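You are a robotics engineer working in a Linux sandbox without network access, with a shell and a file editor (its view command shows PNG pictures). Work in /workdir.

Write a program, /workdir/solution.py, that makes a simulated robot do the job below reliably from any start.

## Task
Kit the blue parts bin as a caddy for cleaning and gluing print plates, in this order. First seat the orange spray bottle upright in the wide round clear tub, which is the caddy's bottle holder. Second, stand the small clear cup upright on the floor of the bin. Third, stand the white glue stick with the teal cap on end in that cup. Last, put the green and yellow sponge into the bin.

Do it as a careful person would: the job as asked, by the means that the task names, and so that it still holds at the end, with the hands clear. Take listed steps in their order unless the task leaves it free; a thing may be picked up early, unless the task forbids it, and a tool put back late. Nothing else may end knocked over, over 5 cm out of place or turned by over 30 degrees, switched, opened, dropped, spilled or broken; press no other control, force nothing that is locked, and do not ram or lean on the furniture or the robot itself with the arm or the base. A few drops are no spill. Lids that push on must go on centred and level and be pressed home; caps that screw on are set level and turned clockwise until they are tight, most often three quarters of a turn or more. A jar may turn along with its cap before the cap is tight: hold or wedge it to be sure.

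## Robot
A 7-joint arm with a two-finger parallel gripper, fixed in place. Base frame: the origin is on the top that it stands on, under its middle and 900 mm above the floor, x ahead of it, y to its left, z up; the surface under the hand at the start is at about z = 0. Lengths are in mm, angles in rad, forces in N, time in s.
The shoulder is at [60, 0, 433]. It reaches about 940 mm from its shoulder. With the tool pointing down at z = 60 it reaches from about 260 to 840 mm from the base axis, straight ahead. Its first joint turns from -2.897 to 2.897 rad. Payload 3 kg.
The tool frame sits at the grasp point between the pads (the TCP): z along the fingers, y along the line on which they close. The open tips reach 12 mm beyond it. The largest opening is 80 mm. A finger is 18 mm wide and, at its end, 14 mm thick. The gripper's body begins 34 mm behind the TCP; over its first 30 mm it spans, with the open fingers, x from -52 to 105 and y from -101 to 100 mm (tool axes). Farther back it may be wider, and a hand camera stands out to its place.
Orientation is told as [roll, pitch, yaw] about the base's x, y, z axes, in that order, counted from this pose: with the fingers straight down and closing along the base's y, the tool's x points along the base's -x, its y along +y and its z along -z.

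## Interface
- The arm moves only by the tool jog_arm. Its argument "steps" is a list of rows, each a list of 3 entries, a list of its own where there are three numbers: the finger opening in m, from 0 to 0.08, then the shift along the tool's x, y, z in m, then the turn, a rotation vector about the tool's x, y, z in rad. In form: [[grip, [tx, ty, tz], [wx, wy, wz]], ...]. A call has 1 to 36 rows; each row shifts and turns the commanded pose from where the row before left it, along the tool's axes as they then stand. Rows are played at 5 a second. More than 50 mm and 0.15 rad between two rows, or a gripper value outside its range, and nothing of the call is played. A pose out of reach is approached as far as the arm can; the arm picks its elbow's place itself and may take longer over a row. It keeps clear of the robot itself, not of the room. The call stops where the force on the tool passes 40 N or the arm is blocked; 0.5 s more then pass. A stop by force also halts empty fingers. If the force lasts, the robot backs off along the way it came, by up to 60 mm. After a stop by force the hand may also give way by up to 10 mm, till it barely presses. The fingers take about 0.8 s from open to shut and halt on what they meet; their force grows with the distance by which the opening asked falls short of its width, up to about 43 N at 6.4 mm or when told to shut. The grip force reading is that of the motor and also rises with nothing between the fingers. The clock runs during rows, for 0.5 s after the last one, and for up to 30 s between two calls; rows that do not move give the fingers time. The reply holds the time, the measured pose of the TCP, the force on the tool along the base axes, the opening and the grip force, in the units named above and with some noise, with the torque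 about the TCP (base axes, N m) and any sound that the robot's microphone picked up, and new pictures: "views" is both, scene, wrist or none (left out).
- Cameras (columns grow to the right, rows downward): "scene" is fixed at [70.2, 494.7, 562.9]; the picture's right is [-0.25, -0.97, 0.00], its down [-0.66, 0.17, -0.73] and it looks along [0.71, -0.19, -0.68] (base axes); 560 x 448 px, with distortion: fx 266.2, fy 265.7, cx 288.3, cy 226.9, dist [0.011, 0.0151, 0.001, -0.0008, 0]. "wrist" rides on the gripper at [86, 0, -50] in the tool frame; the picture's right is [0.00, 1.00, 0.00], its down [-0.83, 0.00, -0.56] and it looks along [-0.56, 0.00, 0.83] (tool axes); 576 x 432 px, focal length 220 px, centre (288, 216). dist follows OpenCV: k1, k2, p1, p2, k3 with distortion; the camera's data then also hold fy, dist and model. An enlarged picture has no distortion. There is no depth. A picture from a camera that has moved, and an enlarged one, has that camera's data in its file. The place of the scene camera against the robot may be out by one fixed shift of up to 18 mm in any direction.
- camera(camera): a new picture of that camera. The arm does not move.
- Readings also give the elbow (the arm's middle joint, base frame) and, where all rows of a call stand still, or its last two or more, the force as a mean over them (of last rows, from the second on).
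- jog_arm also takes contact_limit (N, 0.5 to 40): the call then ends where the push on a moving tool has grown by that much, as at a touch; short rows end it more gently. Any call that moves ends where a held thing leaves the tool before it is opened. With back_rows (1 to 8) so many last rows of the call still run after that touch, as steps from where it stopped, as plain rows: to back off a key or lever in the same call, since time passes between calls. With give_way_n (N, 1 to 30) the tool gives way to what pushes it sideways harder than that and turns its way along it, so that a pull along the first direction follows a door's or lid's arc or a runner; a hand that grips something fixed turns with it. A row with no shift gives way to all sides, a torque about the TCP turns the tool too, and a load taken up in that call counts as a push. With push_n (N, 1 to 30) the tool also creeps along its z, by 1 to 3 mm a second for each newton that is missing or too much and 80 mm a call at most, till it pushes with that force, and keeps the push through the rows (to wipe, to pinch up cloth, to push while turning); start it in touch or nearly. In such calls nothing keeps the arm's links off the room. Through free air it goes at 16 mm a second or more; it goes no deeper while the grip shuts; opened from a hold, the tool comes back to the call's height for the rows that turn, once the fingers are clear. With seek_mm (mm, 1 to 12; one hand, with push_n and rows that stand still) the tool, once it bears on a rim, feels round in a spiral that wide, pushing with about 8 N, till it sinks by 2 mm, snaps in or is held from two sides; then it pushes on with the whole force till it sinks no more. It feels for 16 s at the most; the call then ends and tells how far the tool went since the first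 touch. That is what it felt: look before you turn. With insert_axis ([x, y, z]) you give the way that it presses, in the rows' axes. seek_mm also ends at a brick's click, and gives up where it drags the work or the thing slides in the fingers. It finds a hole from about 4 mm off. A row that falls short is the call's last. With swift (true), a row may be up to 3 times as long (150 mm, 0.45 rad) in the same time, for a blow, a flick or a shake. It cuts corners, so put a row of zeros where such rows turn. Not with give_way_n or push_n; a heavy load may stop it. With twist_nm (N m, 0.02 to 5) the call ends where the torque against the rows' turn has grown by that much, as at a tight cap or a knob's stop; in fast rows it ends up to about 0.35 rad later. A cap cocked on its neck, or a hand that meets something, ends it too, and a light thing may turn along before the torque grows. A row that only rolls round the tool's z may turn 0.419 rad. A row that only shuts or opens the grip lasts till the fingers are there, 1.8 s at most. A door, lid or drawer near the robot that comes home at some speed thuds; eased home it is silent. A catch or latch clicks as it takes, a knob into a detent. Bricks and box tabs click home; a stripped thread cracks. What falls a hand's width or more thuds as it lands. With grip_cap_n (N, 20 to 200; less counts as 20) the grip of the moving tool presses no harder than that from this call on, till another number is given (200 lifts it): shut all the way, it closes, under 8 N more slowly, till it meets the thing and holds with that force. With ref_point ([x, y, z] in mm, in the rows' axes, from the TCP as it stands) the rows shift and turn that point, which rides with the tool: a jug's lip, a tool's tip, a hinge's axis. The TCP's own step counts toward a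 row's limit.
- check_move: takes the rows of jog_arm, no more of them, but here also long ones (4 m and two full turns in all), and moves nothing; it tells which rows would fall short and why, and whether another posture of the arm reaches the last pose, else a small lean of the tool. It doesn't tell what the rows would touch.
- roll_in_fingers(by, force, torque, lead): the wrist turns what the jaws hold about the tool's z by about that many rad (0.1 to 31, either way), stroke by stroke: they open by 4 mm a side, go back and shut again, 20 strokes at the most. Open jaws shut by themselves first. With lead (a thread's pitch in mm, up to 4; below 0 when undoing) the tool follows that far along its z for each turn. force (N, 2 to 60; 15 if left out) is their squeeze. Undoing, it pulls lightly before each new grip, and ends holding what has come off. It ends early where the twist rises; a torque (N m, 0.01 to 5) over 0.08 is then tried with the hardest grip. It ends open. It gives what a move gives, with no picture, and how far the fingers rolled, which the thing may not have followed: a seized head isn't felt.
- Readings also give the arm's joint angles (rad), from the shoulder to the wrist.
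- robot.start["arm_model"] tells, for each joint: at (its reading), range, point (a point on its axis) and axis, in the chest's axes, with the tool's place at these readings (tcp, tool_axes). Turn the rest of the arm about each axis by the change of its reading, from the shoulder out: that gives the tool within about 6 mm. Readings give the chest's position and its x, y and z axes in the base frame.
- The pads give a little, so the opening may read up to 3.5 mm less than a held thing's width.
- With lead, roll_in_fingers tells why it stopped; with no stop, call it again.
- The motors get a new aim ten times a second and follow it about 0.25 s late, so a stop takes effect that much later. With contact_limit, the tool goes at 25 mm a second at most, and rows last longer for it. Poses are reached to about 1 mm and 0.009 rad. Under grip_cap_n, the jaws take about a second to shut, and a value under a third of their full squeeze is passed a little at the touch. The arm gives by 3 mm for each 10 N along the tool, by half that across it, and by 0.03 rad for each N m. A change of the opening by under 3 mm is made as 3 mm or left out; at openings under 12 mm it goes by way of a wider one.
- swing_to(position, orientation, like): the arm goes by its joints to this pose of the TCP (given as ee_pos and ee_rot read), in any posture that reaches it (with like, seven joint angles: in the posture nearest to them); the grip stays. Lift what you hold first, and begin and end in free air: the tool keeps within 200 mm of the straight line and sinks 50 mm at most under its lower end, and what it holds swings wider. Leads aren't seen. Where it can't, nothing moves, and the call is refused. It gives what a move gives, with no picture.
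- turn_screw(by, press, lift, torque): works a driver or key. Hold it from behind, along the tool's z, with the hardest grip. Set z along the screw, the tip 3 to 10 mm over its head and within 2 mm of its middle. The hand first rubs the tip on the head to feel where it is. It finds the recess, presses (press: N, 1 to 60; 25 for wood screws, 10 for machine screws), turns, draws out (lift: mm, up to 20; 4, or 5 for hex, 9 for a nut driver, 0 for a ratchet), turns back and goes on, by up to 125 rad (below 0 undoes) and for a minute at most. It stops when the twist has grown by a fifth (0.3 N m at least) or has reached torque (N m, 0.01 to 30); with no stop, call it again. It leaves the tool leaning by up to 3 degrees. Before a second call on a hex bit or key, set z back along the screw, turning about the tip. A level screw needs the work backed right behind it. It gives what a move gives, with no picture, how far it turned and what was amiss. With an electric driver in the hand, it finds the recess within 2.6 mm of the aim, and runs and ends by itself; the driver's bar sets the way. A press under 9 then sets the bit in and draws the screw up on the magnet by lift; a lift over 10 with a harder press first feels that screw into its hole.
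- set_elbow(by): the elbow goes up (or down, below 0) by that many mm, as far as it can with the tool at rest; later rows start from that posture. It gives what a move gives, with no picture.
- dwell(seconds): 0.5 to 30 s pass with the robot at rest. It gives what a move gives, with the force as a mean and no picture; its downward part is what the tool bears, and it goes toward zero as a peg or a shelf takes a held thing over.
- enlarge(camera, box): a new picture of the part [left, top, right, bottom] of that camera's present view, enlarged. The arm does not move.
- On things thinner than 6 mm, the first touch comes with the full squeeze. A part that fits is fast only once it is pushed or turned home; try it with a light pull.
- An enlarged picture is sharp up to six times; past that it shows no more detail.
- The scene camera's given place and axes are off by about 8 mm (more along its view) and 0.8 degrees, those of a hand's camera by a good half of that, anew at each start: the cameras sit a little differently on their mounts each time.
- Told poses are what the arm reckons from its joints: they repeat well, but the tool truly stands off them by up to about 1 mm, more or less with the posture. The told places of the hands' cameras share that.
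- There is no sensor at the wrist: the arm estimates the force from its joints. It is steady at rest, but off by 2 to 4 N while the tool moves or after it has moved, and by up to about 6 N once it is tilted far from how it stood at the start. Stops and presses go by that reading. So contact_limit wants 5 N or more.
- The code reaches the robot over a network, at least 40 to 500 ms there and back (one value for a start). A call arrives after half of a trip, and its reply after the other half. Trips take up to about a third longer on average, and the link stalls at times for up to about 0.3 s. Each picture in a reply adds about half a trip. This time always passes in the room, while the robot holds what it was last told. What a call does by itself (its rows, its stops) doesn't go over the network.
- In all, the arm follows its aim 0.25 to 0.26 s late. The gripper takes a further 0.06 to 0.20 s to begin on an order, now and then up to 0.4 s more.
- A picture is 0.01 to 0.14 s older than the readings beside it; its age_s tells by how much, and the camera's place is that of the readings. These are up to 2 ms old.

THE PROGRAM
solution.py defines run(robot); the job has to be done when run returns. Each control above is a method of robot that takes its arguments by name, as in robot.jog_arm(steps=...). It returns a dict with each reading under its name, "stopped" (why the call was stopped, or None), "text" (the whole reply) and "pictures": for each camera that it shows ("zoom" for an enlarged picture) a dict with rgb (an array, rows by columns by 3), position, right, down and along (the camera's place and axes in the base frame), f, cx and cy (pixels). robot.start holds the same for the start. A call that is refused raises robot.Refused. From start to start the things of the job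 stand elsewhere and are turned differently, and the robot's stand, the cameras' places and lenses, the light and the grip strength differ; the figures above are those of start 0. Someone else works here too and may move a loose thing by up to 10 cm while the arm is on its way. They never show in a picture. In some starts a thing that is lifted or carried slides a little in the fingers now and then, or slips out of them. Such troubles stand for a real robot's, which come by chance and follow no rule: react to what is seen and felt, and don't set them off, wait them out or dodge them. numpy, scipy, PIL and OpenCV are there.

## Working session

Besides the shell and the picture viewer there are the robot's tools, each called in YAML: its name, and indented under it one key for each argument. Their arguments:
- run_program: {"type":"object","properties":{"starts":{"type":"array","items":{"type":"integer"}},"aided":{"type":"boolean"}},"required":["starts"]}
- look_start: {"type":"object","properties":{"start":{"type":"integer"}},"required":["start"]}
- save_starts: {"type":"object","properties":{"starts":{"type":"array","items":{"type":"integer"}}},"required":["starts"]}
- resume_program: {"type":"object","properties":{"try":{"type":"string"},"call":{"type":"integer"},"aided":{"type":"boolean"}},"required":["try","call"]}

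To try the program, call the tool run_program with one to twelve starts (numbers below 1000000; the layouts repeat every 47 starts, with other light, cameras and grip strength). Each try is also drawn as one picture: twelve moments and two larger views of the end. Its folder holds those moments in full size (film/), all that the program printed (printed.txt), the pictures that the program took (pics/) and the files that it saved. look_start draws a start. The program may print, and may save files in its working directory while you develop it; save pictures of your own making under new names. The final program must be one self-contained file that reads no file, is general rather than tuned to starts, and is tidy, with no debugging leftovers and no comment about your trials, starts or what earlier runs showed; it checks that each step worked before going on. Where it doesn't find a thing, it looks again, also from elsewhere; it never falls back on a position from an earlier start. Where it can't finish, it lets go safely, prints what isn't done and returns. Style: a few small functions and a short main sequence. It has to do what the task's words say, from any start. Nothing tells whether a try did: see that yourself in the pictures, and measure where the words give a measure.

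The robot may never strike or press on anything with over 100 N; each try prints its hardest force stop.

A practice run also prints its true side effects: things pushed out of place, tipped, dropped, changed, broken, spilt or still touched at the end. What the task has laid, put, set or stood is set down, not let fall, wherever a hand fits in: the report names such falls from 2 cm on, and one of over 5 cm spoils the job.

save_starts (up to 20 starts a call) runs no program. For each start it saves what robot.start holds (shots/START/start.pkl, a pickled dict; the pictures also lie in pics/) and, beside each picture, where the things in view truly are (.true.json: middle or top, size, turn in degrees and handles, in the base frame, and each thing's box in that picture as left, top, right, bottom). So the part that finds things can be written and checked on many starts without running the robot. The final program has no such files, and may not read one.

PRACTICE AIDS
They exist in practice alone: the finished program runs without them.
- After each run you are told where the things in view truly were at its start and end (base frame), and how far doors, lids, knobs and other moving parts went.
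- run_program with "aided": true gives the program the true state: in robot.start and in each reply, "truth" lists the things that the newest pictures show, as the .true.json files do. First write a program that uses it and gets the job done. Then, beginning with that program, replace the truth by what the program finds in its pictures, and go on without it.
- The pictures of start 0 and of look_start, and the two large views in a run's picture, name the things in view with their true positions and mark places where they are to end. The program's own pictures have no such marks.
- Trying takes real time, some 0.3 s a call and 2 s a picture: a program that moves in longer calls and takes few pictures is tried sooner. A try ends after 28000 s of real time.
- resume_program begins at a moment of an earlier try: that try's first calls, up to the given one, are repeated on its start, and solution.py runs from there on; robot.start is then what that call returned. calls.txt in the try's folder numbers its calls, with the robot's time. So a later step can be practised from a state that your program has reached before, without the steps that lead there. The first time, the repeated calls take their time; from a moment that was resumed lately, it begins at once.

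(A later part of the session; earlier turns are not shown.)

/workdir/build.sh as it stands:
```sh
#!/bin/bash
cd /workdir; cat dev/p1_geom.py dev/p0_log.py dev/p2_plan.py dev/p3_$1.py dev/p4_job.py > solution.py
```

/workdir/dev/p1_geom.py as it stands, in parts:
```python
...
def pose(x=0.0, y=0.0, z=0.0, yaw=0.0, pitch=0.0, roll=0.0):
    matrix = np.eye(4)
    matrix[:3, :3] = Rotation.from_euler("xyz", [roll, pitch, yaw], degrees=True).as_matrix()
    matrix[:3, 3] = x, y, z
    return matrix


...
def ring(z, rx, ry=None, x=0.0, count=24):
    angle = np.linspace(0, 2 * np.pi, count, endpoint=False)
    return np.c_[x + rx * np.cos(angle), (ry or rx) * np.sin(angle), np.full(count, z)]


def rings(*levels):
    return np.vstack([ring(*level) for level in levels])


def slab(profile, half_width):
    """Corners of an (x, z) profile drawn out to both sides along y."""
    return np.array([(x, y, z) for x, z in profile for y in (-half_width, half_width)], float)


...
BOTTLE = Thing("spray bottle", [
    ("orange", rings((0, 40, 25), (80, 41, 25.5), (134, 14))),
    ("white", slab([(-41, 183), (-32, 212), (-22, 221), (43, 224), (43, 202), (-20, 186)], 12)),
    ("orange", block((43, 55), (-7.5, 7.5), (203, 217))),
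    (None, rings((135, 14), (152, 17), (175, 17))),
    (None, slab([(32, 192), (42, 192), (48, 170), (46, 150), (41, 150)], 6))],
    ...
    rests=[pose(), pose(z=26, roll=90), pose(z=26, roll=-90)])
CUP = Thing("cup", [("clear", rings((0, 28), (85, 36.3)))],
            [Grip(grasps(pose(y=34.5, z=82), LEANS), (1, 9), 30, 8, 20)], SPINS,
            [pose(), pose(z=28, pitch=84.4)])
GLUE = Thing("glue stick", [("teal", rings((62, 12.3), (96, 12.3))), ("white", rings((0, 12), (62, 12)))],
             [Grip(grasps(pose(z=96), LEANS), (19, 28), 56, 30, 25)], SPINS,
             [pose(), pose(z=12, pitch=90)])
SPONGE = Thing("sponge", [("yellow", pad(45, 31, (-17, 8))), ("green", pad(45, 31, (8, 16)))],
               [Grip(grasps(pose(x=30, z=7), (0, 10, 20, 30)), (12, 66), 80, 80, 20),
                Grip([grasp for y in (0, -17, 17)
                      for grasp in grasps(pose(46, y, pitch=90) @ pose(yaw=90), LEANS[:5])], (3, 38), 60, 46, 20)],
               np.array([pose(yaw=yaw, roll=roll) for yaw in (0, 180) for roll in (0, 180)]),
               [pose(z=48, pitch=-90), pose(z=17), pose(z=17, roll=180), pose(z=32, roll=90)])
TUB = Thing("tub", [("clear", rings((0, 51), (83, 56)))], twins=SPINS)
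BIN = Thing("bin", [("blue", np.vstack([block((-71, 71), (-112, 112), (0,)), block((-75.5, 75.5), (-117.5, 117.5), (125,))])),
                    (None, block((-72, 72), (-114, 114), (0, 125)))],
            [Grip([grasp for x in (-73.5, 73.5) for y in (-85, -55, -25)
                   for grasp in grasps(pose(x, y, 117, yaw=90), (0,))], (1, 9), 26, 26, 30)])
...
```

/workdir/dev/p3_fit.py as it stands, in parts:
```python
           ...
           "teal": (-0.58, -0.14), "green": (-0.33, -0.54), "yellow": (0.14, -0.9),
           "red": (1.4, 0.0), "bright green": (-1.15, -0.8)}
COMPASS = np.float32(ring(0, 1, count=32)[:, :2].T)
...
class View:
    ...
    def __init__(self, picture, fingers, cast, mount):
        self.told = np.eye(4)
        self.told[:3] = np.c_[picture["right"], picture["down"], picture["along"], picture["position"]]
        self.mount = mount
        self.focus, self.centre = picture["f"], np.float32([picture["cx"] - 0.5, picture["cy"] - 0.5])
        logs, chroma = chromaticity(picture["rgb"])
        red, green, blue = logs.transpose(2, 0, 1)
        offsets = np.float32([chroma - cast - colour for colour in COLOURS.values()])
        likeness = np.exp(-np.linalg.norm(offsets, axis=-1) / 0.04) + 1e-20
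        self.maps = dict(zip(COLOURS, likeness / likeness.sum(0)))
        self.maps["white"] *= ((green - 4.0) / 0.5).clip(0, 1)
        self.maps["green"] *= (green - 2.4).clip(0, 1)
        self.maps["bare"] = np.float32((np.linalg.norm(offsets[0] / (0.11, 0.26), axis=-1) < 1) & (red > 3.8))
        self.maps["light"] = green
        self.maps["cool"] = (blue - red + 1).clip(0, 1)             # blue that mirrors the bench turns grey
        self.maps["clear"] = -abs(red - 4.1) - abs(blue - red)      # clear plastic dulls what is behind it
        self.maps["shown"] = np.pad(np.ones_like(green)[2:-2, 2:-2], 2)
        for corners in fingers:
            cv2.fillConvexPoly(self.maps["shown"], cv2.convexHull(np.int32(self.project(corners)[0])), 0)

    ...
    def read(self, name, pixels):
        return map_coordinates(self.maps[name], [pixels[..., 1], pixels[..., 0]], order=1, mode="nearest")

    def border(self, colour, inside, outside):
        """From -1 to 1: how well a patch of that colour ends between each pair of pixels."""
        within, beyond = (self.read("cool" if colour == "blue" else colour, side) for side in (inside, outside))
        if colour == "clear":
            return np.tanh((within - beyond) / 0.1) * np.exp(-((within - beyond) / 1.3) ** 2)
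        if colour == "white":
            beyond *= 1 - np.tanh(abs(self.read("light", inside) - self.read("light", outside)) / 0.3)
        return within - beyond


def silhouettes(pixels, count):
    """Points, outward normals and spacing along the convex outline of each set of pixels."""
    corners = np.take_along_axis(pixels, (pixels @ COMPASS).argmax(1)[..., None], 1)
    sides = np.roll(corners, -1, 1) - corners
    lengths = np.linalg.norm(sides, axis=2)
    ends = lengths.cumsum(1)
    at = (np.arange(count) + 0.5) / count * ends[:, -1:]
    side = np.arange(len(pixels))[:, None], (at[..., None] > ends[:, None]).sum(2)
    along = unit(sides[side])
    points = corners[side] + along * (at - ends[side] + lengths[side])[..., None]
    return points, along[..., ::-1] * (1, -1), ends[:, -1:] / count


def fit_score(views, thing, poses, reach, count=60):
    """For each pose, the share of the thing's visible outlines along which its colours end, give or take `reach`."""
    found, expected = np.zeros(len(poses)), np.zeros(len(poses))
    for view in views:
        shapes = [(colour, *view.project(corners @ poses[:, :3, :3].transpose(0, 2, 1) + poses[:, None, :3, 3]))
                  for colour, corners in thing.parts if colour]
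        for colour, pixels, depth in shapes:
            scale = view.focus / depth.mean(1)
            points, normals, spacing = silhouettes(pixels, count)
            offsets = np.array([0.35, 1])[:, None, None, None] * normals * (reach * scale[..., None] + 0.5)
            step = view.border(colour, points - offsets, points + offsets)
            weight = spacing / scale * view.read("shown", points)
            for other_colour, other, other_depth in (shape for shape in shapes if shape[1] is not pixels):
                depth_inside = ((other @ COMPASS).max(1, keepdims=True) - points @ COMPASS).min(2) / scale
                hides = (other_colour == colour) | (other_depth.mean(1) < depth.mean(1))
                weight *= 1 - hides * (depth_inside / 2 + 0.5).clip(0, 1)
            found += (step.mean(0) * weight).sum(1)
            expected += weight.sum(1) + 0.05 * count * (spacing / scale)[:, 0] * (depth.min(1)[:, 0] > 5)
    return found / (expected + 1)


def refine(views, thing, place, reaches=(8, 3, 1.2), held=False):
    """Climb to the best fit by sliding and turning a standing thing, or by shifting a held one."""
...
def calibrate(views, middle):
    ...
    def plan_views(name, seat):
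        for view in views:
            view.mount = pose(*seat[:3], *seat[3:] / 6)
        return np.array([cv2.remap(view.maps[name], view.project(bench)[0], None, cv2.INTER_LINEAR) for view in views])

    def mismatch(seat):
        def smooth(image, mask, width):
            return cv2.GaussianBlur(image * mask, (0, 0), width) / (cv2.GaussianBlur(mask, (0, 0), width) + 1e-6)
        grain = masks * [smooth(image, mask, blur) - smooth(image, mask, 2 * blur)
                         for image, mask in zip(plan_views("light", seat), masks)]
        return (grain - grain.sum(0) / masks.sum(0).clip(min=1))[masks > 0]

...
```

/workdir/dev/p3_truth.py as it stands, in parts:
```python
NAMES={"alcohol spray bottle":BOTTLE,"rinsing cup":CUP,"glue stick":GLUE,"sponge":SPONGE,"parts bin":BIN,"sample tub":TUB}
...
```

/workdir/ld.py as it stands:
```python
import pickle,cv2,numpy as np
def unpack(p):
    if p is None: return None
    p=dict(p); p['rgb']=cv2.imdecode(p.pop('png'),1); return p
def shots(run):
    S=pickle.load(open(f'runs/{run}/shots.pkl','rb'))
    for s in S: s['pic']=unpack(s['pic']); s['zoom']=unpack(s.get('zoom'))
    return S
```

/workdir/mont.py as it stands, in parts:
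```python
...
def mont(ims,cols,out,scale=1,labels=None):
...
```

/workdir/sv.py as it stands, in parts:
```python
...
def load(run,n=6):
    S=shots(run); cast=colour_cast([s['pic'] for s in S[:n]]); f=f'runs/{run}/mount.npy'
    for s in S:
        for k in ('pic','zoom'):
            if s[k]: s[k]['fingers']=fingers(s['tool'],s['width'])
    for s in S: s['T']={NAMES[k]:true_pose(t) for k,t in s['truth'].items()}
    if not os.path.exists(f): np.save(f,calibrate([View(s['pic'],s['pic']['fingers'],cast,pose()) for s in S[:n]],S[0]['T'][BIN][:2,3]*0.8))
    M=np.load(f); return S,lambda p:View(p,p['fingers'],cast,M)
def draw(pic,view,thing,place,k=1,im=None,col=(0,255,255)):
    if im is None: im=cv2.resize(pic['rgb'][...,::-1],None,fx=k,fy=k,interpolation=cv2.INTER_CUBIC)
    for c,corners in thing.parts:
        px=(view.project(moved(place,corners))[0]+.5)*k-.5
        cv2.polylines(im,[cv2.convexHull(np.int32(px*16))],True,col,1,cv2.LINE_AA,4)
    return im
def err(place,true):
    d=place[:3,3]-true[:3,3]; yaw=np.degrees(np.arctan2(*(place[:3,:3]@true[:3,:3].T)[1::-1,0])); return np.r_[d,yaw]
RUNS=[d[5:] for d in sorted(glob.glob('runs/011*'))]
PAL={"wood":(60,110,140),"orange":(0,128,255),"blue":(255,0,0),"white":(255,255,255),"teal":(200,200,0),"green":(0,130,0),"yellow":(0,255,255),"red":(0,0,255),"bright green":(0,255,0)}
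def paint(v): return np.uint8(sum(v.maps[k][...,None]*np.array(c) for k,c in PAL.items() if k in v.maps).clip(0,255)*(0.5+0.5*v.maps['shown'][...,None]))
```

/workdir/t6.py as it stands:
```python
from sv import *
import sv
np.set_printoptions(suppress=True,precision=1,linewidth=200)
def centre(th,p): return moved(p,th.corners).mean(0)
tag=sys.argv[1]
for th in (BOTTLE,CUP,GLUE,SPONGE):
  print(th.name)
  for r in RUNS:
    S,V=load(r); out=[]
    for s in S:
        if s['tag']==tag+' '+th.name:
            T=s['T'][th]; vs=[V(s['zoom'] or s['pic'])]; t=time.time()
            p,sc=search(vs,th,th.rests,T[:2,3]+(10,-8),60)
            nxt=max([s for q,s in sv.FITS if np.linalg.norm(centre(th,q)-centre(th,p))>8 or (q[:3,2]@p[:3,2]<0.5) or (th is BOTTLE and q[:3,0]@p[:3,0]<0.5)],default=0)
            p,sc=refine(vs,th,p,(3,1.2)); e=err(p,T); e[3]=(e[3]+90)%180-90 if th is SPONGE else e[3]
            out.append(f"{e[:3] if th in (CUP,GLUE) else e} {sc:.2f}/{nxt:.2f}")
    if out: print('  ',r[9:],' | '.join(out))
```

View /workdir/v.png

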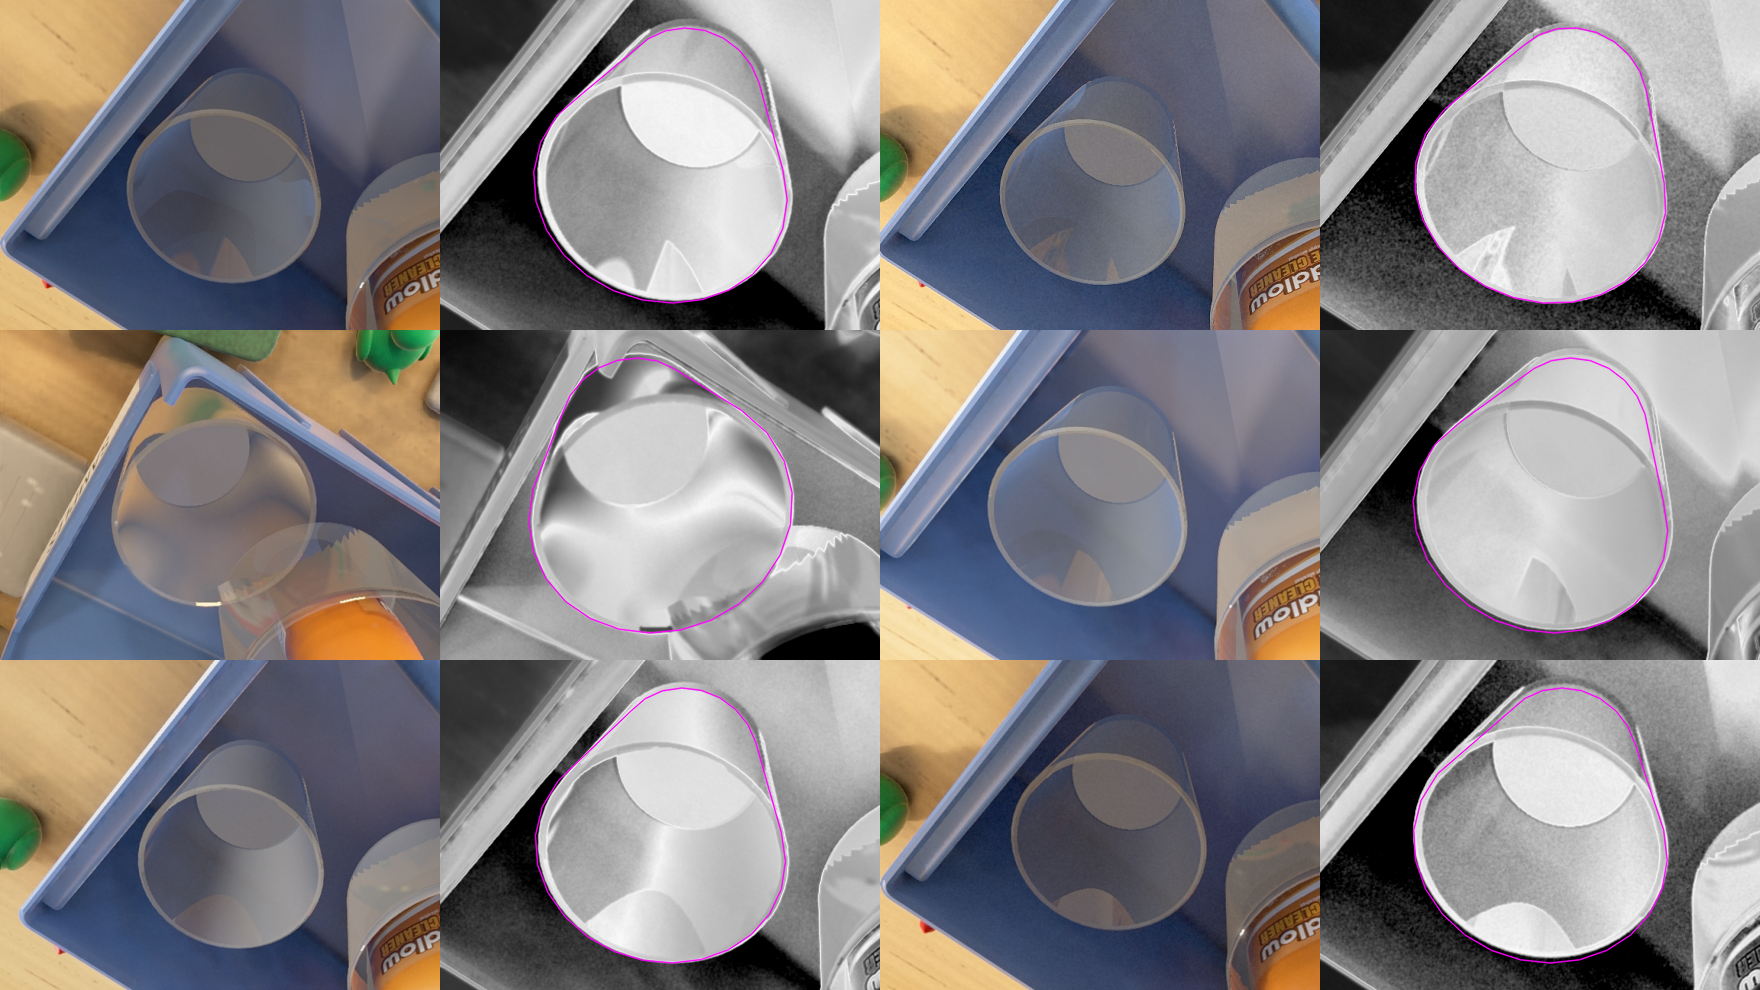

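```bash
cd /workdir && cat > t8.py <<'E'
from sv import *
np.set_printoptions(suppress=True,precision=1,linewidth=200)
rng=np.random.default_rng(0)
for th in (BOTTLE,CUP,GLUE,SPONGE):
  out=[]
  for r in RUNS:
    S,V=load(r)
    for s in S:
        if s['tag'] in('lifted '+th.name,'carried '+th.name) and s['width']>1.5:
            T=s['T'][th]; vs=[V(s['pic'])]; d=np.arange(-18,30,2.)
            P=np.array([pose(x,y,-z)@T for z in d for x in (-2,2) for y in (-2,2)]); sc=fit_score(vs,th,P,4).reshape(len(d),-1).max(1)
            out.append(f"{s['tag'][0]}{d[sc.argmax()]:.0f}({sc.max():.2f})")
  print(th.name,' '.join(out))
out=[]
for r in RUNS:
    S,V=load(r)
    for s in S:
        if s['tag'] in ('after cup','end bin') and abs(s['T'][CUP][2,3]-4)<3 and s['zoom']:
            T=s['T'][CUP]; vs=[V(s['zoom'])]; p,sc=refine(vs,CUP,pose(3,-3)@T,(6,3,1.2)); out.append(f"{s['tag'][0]}{err(p,T)[:2]} {sc:.2f}")
    T=S[5]['T'][BIN]@pose(-31,69,4); p,sc=refine([V(s['zoom']) for s in S[3:6]],CUP,T,(6,3,1.2)); out.append(f"empty {sc:.2f}")
print(' | '.join(out))
E
python3 t8.py
```

```text
spray bottle l-18(0.70) c-8(0.74) l-4(0.56) c-2(0.72) l-6(0.61) c0(0.65) l-4(0.64) c-6(0.61) l-2(0.51) c0(0.68) l4(0.65) c-4(0.46) l0(0.77) c4(0.64) l-2(0.72) c0(0.70) l-6(0.71) c-6(0.70) l-12(0.54) c-4(0.50) l0(0.69) c2(0.53) l-2(0.61) c-10(0.71) l0(0.53) c-4(0.54)
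cup l-4(0.67) l-4(0.65) c0(0.49) l-2(0.55) c2(0.53) l-6(0.73) l-2(0.75) c0(0.43) l-4(0.32) c-4(0.66) l-2(0.65) c-4(0.47) l-4(0.56) c12(0.36) l-2(0.61) c-4(0.28) l0(0.64) c0(0.61) l-2(0.51) c-18(0.47) l0(0.64) c6(0.45) l-2(0.50) c-2(0.40) l10(0.74) c-6(0.45) l-2(0.60) c-2(0.50) l-4(0.73)
glue stick l2(0.65) c2(0.83) l-2(0.78) c-2(0.68) l2(0.65) l6(0.75) c2(0.77) l4(0.83) c2(0.78) l-6(0.73) c6(0.73) l2(0.68) c-2(0.81) l2(0.86) c4(0.85) l4(0.85) c0(0.73) l2(0.70) c2(0.75)
sponge l2(0.20) c0(0.25) l0(0.59) c4(0.34) l2(0.18) c2(0.18) l0(0.47) c2(0.47) l0(0.20) c2(0.19) l2(0.60) c0(0.67) l-2(0.23) c2(0.21) l4(0.57) c0(0.62) l0(0.27) c2(0.22) l4(0.51) c4(0.61) l2(0.22) c0(0.18) l2(0.55) c0(0.58) l4(0.24) c-2(0.20) l4(0.33) c2(0.36) l4(0.17) c6(0.22) l4(0.63) c6(0.59)
empty -0.02 | a[ 1.8 -1.5] 0.28 | e[ 0.3 -2.1] 0.53 | empty -0.05 | empty -0.04 | a[0.4 4.5] 0.31 | e[-1.6 -0.2] 0.45 | empty 0.01 | a[5.1 1.6] 0.21 | empty 0.05 | a[7.5 5.7] 0.40 | e[8.7 5.1] 0.26 | empty -0.04 | a[-2.1 -6. ] 0.23 | e[-3.2 -7.3] 0.32 | empty 0.05 | a[-3.8  0.3] 0.10 | e[-2.1 -0.3] 0.34 | empty -0.02 | a[-0.1 -2. ] 0.44 | e[-0.6 -2.2] 0.34 | empty -0.05 | a[-0.6  0.9] 0.35 | e[0.3 1.7] 0.36 | empty 0.09 | a[1.9 1.7] 0.30 | e[ 2.8 -0.2] 0.42 | empty 0.02 | empty -0.01
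```

```bash
cd /workdir && cat > t9.py <<'E'
from sv import *
ims=[]
for r,tag,th in (('10','lifted',BOTTLE),('38','lifted',BOTTLE),('45','carried',BOTTLE),('14','lifted',CUP),('38','carried',CUP),('45','lifted',CUP)):
    S,V=load('011_start'+r); s=[s for s in S if s['tag']==tag+' '+th.name][0]; v=V(s['pic'])
    ims.append(draw(s['pic'],v,th,s['T'][th],1))
    print(r,tag,s['truth'][[k for k in NAMES if NAMES[k] is th][0]])
mont(ims,3,'v.png')
E
python3 t9.py | cut -c1-330
```

```text
10 lifted {'name': 'alcohol spray bottle', 'centre': [279.0, 187.0, 143.0], 'size': [99.0, 52.0, 225.0], 'yaw': -112.0, 'tilt': 0, 'foot_top_z': [30.0, 255.0]}
38 lifted {'name': 'alcohol spray bottle', 'centre': [294.0, 56.0, 143.0], 'size': [99.0, 52.0, 225.0], 'yaw': 152.0, 'tilt': 0, 'foot_top_z': [31.0, 256.0]}
45 carried {'name': 'alcohol spray bottle', 'centre': [599.0, 169.0, 281.0], 'size': [99.0, 52.0, 225.0], 'yaw': 120.0, 'tilt': 0, 'foot_top_z': [168.0, 394.0]}
14 lifted {'name': 'rinsing cup', 'centre': [534.0, -38.0, 71.0], 'size': [72.0, 70.0, 85.0], 'yaw': 18.0, 'tilt': 4, 'foot_top_z': [26.0, 116.0]}
38 carried {'name': 'rinsing cup', 'centre': [716.0, -271.0, 204.0], 'size': [72.0, 70.0, 85.0], 'yaw': 136.0, 'tilt': 4, 'foot_top_z': [159.0, 250.0]}
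45 lifted {'name': 'rinsing cup', 'centre': [451.0, 354.0, 70.0], 'size': [72.0, 70.0, 85.0], 'yaw': 111.0, 'tilt': 4, 'foot_top_z': [25.0, 115.0]}
```

View /workdir/v.png

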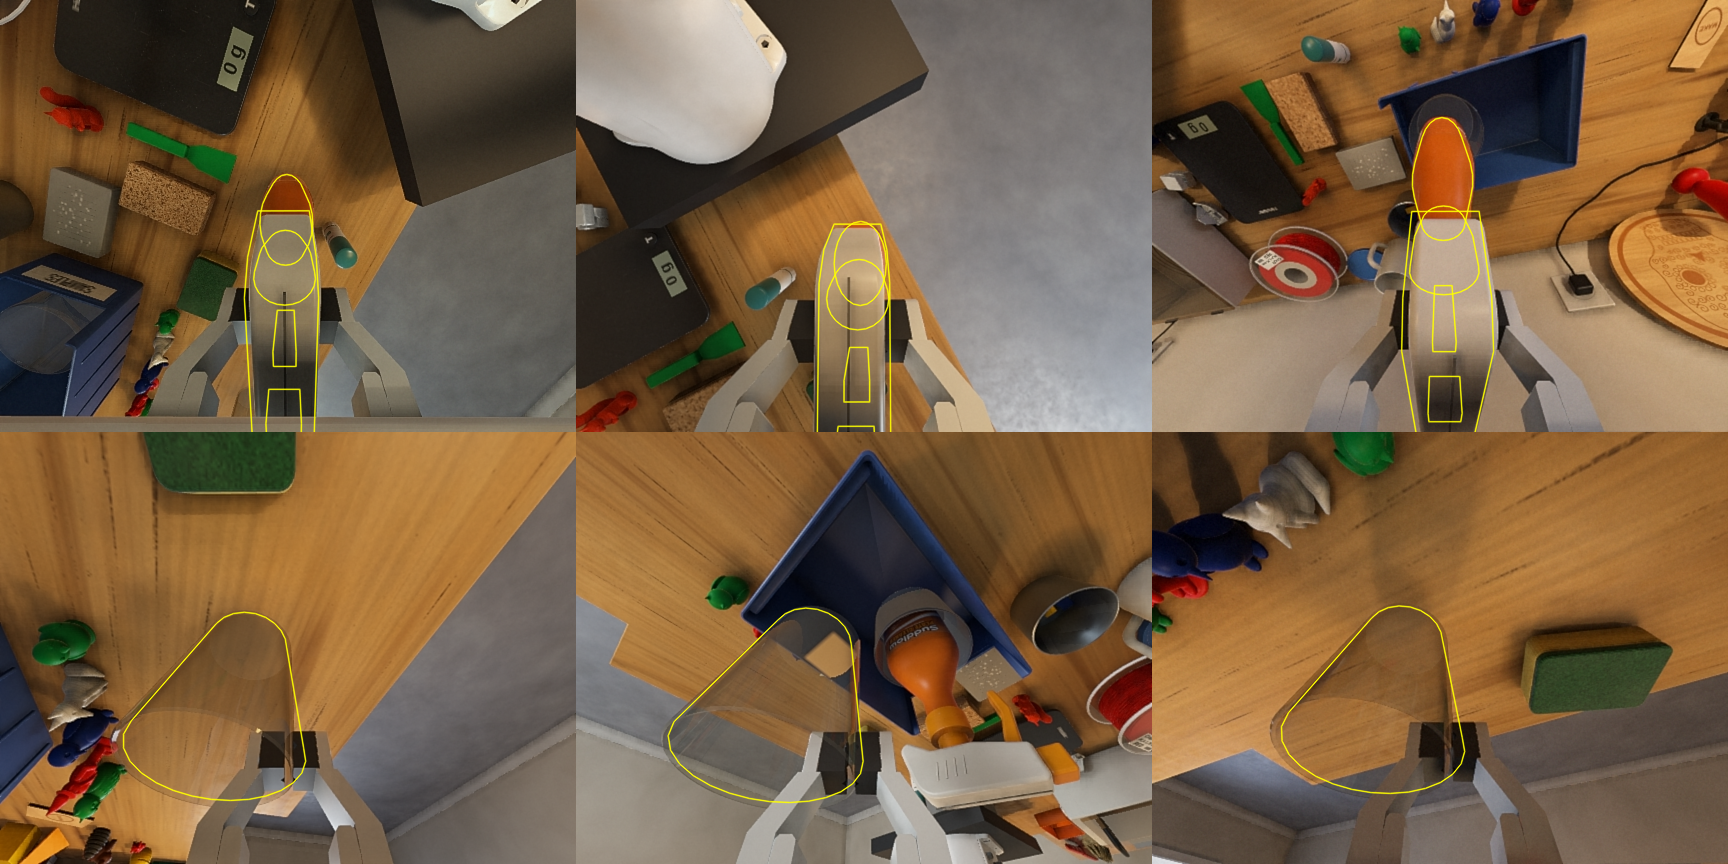

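```bash
cd /workdir && python3 - <<'E'
s=open('dev/p3_fit.py').read()
a=s.index('    def border'); b=s.index('def silhouettes')
s=s[:a]+'''    def border(self, colour, inside, outside):
        """From -1 to 1: how well a patch of that colour ends, or a rim runs, between each pair of pixels."""
        if colour == "rim":
            across = np.multiply.outer(np.linspace(-0.5, 0.5, 5), outside - inside)
            over, along = (abs(np.diff(self.read("red", (inside + outside) / 2 + way), axis=0)).sum(0)
                           for way in (across, across[..., ::-1] * (1, -1)))
            return 1.3 * (over - along) / (over + along + 0.06)
        within, beyond = (self.read("cool" if colour == "blue" else colour, side) for side in (inside, outside))
        if colour == "clear":
            return np.tanh((within - beyond) / 0.1) * np.exp(-((within - beyond) / 1.3) ** 2)
        if colour == "white":
            beyond *= 1 - np.tanh(abs(self.read("red", inside) - self.read("red", outside)) / 0.3)
        return within - beyond


'''+s[b:]
s=s.replace('self.maps["light"] = green','self.maps["red"] = red').replace('plan_views("light"','plan_views("red"').replace('"red": (1.4, 0.0)','"scarlet": (1.4, 0.0)')
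s=s.replace('''hides = (other_colour == colour) | (other_depth.mean(1) < depth.mean(1))''','''hides = (other_colour == colour) | (other_depth.mean(1) < depth.mean(1))''')
s=s.replace('''(shape for shape in shapes if shape[1] is not pixels):''','''(shape for shape in solids if shape[1] is not pixels):''')
s=s.replace('''        for colour, pixels, depth in shapes:
''','''        solids = [shape for shape in shapes if shape[0] not in ("clear", "rim")]
        for colour, pixels, depth in shapes:
''')
open('dev/p3_fit.py','w').write(s)
s=open('dev/p1_geom.py').read()
s=s.replace('[("clear", rings((0, 28), (85, 36.3)))]','[("clear", rings((0, 28), (85, 36.3))), ("rim", ring(85, 35.2))]')
s=s.replace('[("clear", rings((0, 51), (83, 56)))]','[("clear", rings((0, 51), (83, 56))), ("rim", ring(82, 55))]')
s=s.replace('("white", slab([(-41, 183), (-32, 212), (-22, 221), (43, 224), (43, 202), (-20, 186)], 12))','("white", np.vstack([slab([(-20, 186), (-20, 219), (43, 222), (43, 202)], 12),\n                         slab([(-40, 185), (-32, 212), (-22, 221), (43, 224)], 8)]))')
open('dev/p1_geom.py','w').write(s)
s=open('sv.py').read().replace('"red":(0,0,255)','"scarlet":(0,0,255)'); open('sv.py','w').write(s)
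E
python3 t8.py | sed -n '1,2p;5p'; python3 t6.py hover | sed -n '/^cup/,/^glue/p'
```

```text
spray bottle l-8(0.59) c-12(0.58) l-2(0.55) c0(0.64) l-6(0.63) c-2(0.67) l-4(0.64) c0(0.60) l0(0.48) c-2(0.59) l2(0.65) c-2(0.47) l-4(0.78) c-2(0.66) l2(0.69) c2(0.62) l-4(0.67) c-8(0.62) l-4(0.49) c-4(0.42) l0(0.67) c0(0.47) l0(0.56) c-10(0.65) l-12(0.52) c-2(0.55)
cup l-4(0.54) l-2(0.55) c0(0.43) l-2(0.43) c2(0.35) l-2(0.58) l-2(0.58) c0(0.41) l-4(0.34) c-2(0.53) l-8(0.53) c-4(0.43) l-2(0.39) c12(0.25) l-2(0.50) c-2(0.22) l0(0.60) c0(0.54) l-2(0.41) c-2(0.38) l0(0.53) c0(0.39) l-2(0.42) c-2(0.31) l-2(0.57) c-6(0.39) l-4(0.50) c-2(0.46) l-4(0.57)
empty -0.02 | a[-1.2 -1.8] 0.51 | e[ 0.2 -2.3] 0.71 | empty 0.02 | empty 0.05 | a[-0.8  0. ] 0.52 | e[ 0.5 -0.2] 0.61 | empty 0.07 | a[-0.9  0.5] 0.44 | empty 0.03 | a[2.  0.8] 0.39 | e[0.3 2.3] 0.40 | empty 0.03 | a[0.6 0. ] 0.43 | e[5.5 3.2] 0.44 | empty 0.05 | a[-0.3  0.8] 0.49 | e[-1.7 -0.9] 0.53 | empty 0.03 | a[ 0.  -2.3] 0.67 | e[-0.3 -2. ] 0.63 | empty 0.03 | a[ 0.  -1.8] 0.54 | e[ 0.2 -1.8] 0.64 | empty 0.04 | a[ 0.7 -0.1] 0.51 | e[ 2.6 -0.2] 0.63 | empty 0.03 | empty 0.04
cup
   10 [-1.7  1.6  0. ] 0.58/0.33
   14 [ 1.6 -1.7  0. ] 0.66/0.38
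   21 [ 2.9 -0.9  0. ] 0.57/0.42 | [ 3.  -0.6  0. ] 0.66/0.37
   22 [ 0.6 -1.3  0. ] 0.68/0.39
   24 [-1.6 -0.9  0. ] 0.64/0.41 | [ 0.9 -0.8  0. ] 0.55/0.48
   27 [0.5 0.5 0. ] 0.68/0.30
   30 [0.5 1.5 0. ] 0.65/0.34
   35 [0.3 0.1 0. ] 0.75/0.36 | [2.4 1.2 0. ] 0.60/0.36
   38 [-0.5 -2.3  0. ] 0.49/0.21
   42 [-0.1 -0.5  0. ] 0.48/0.28 | [ 0.4 -1.1  0. ] 0.63/0.28
   45 [2.1 0.4 0. ] 0.67/0.37
   6 [-0.6  1.6  0. ] 0.67/0.38
glue stick
```

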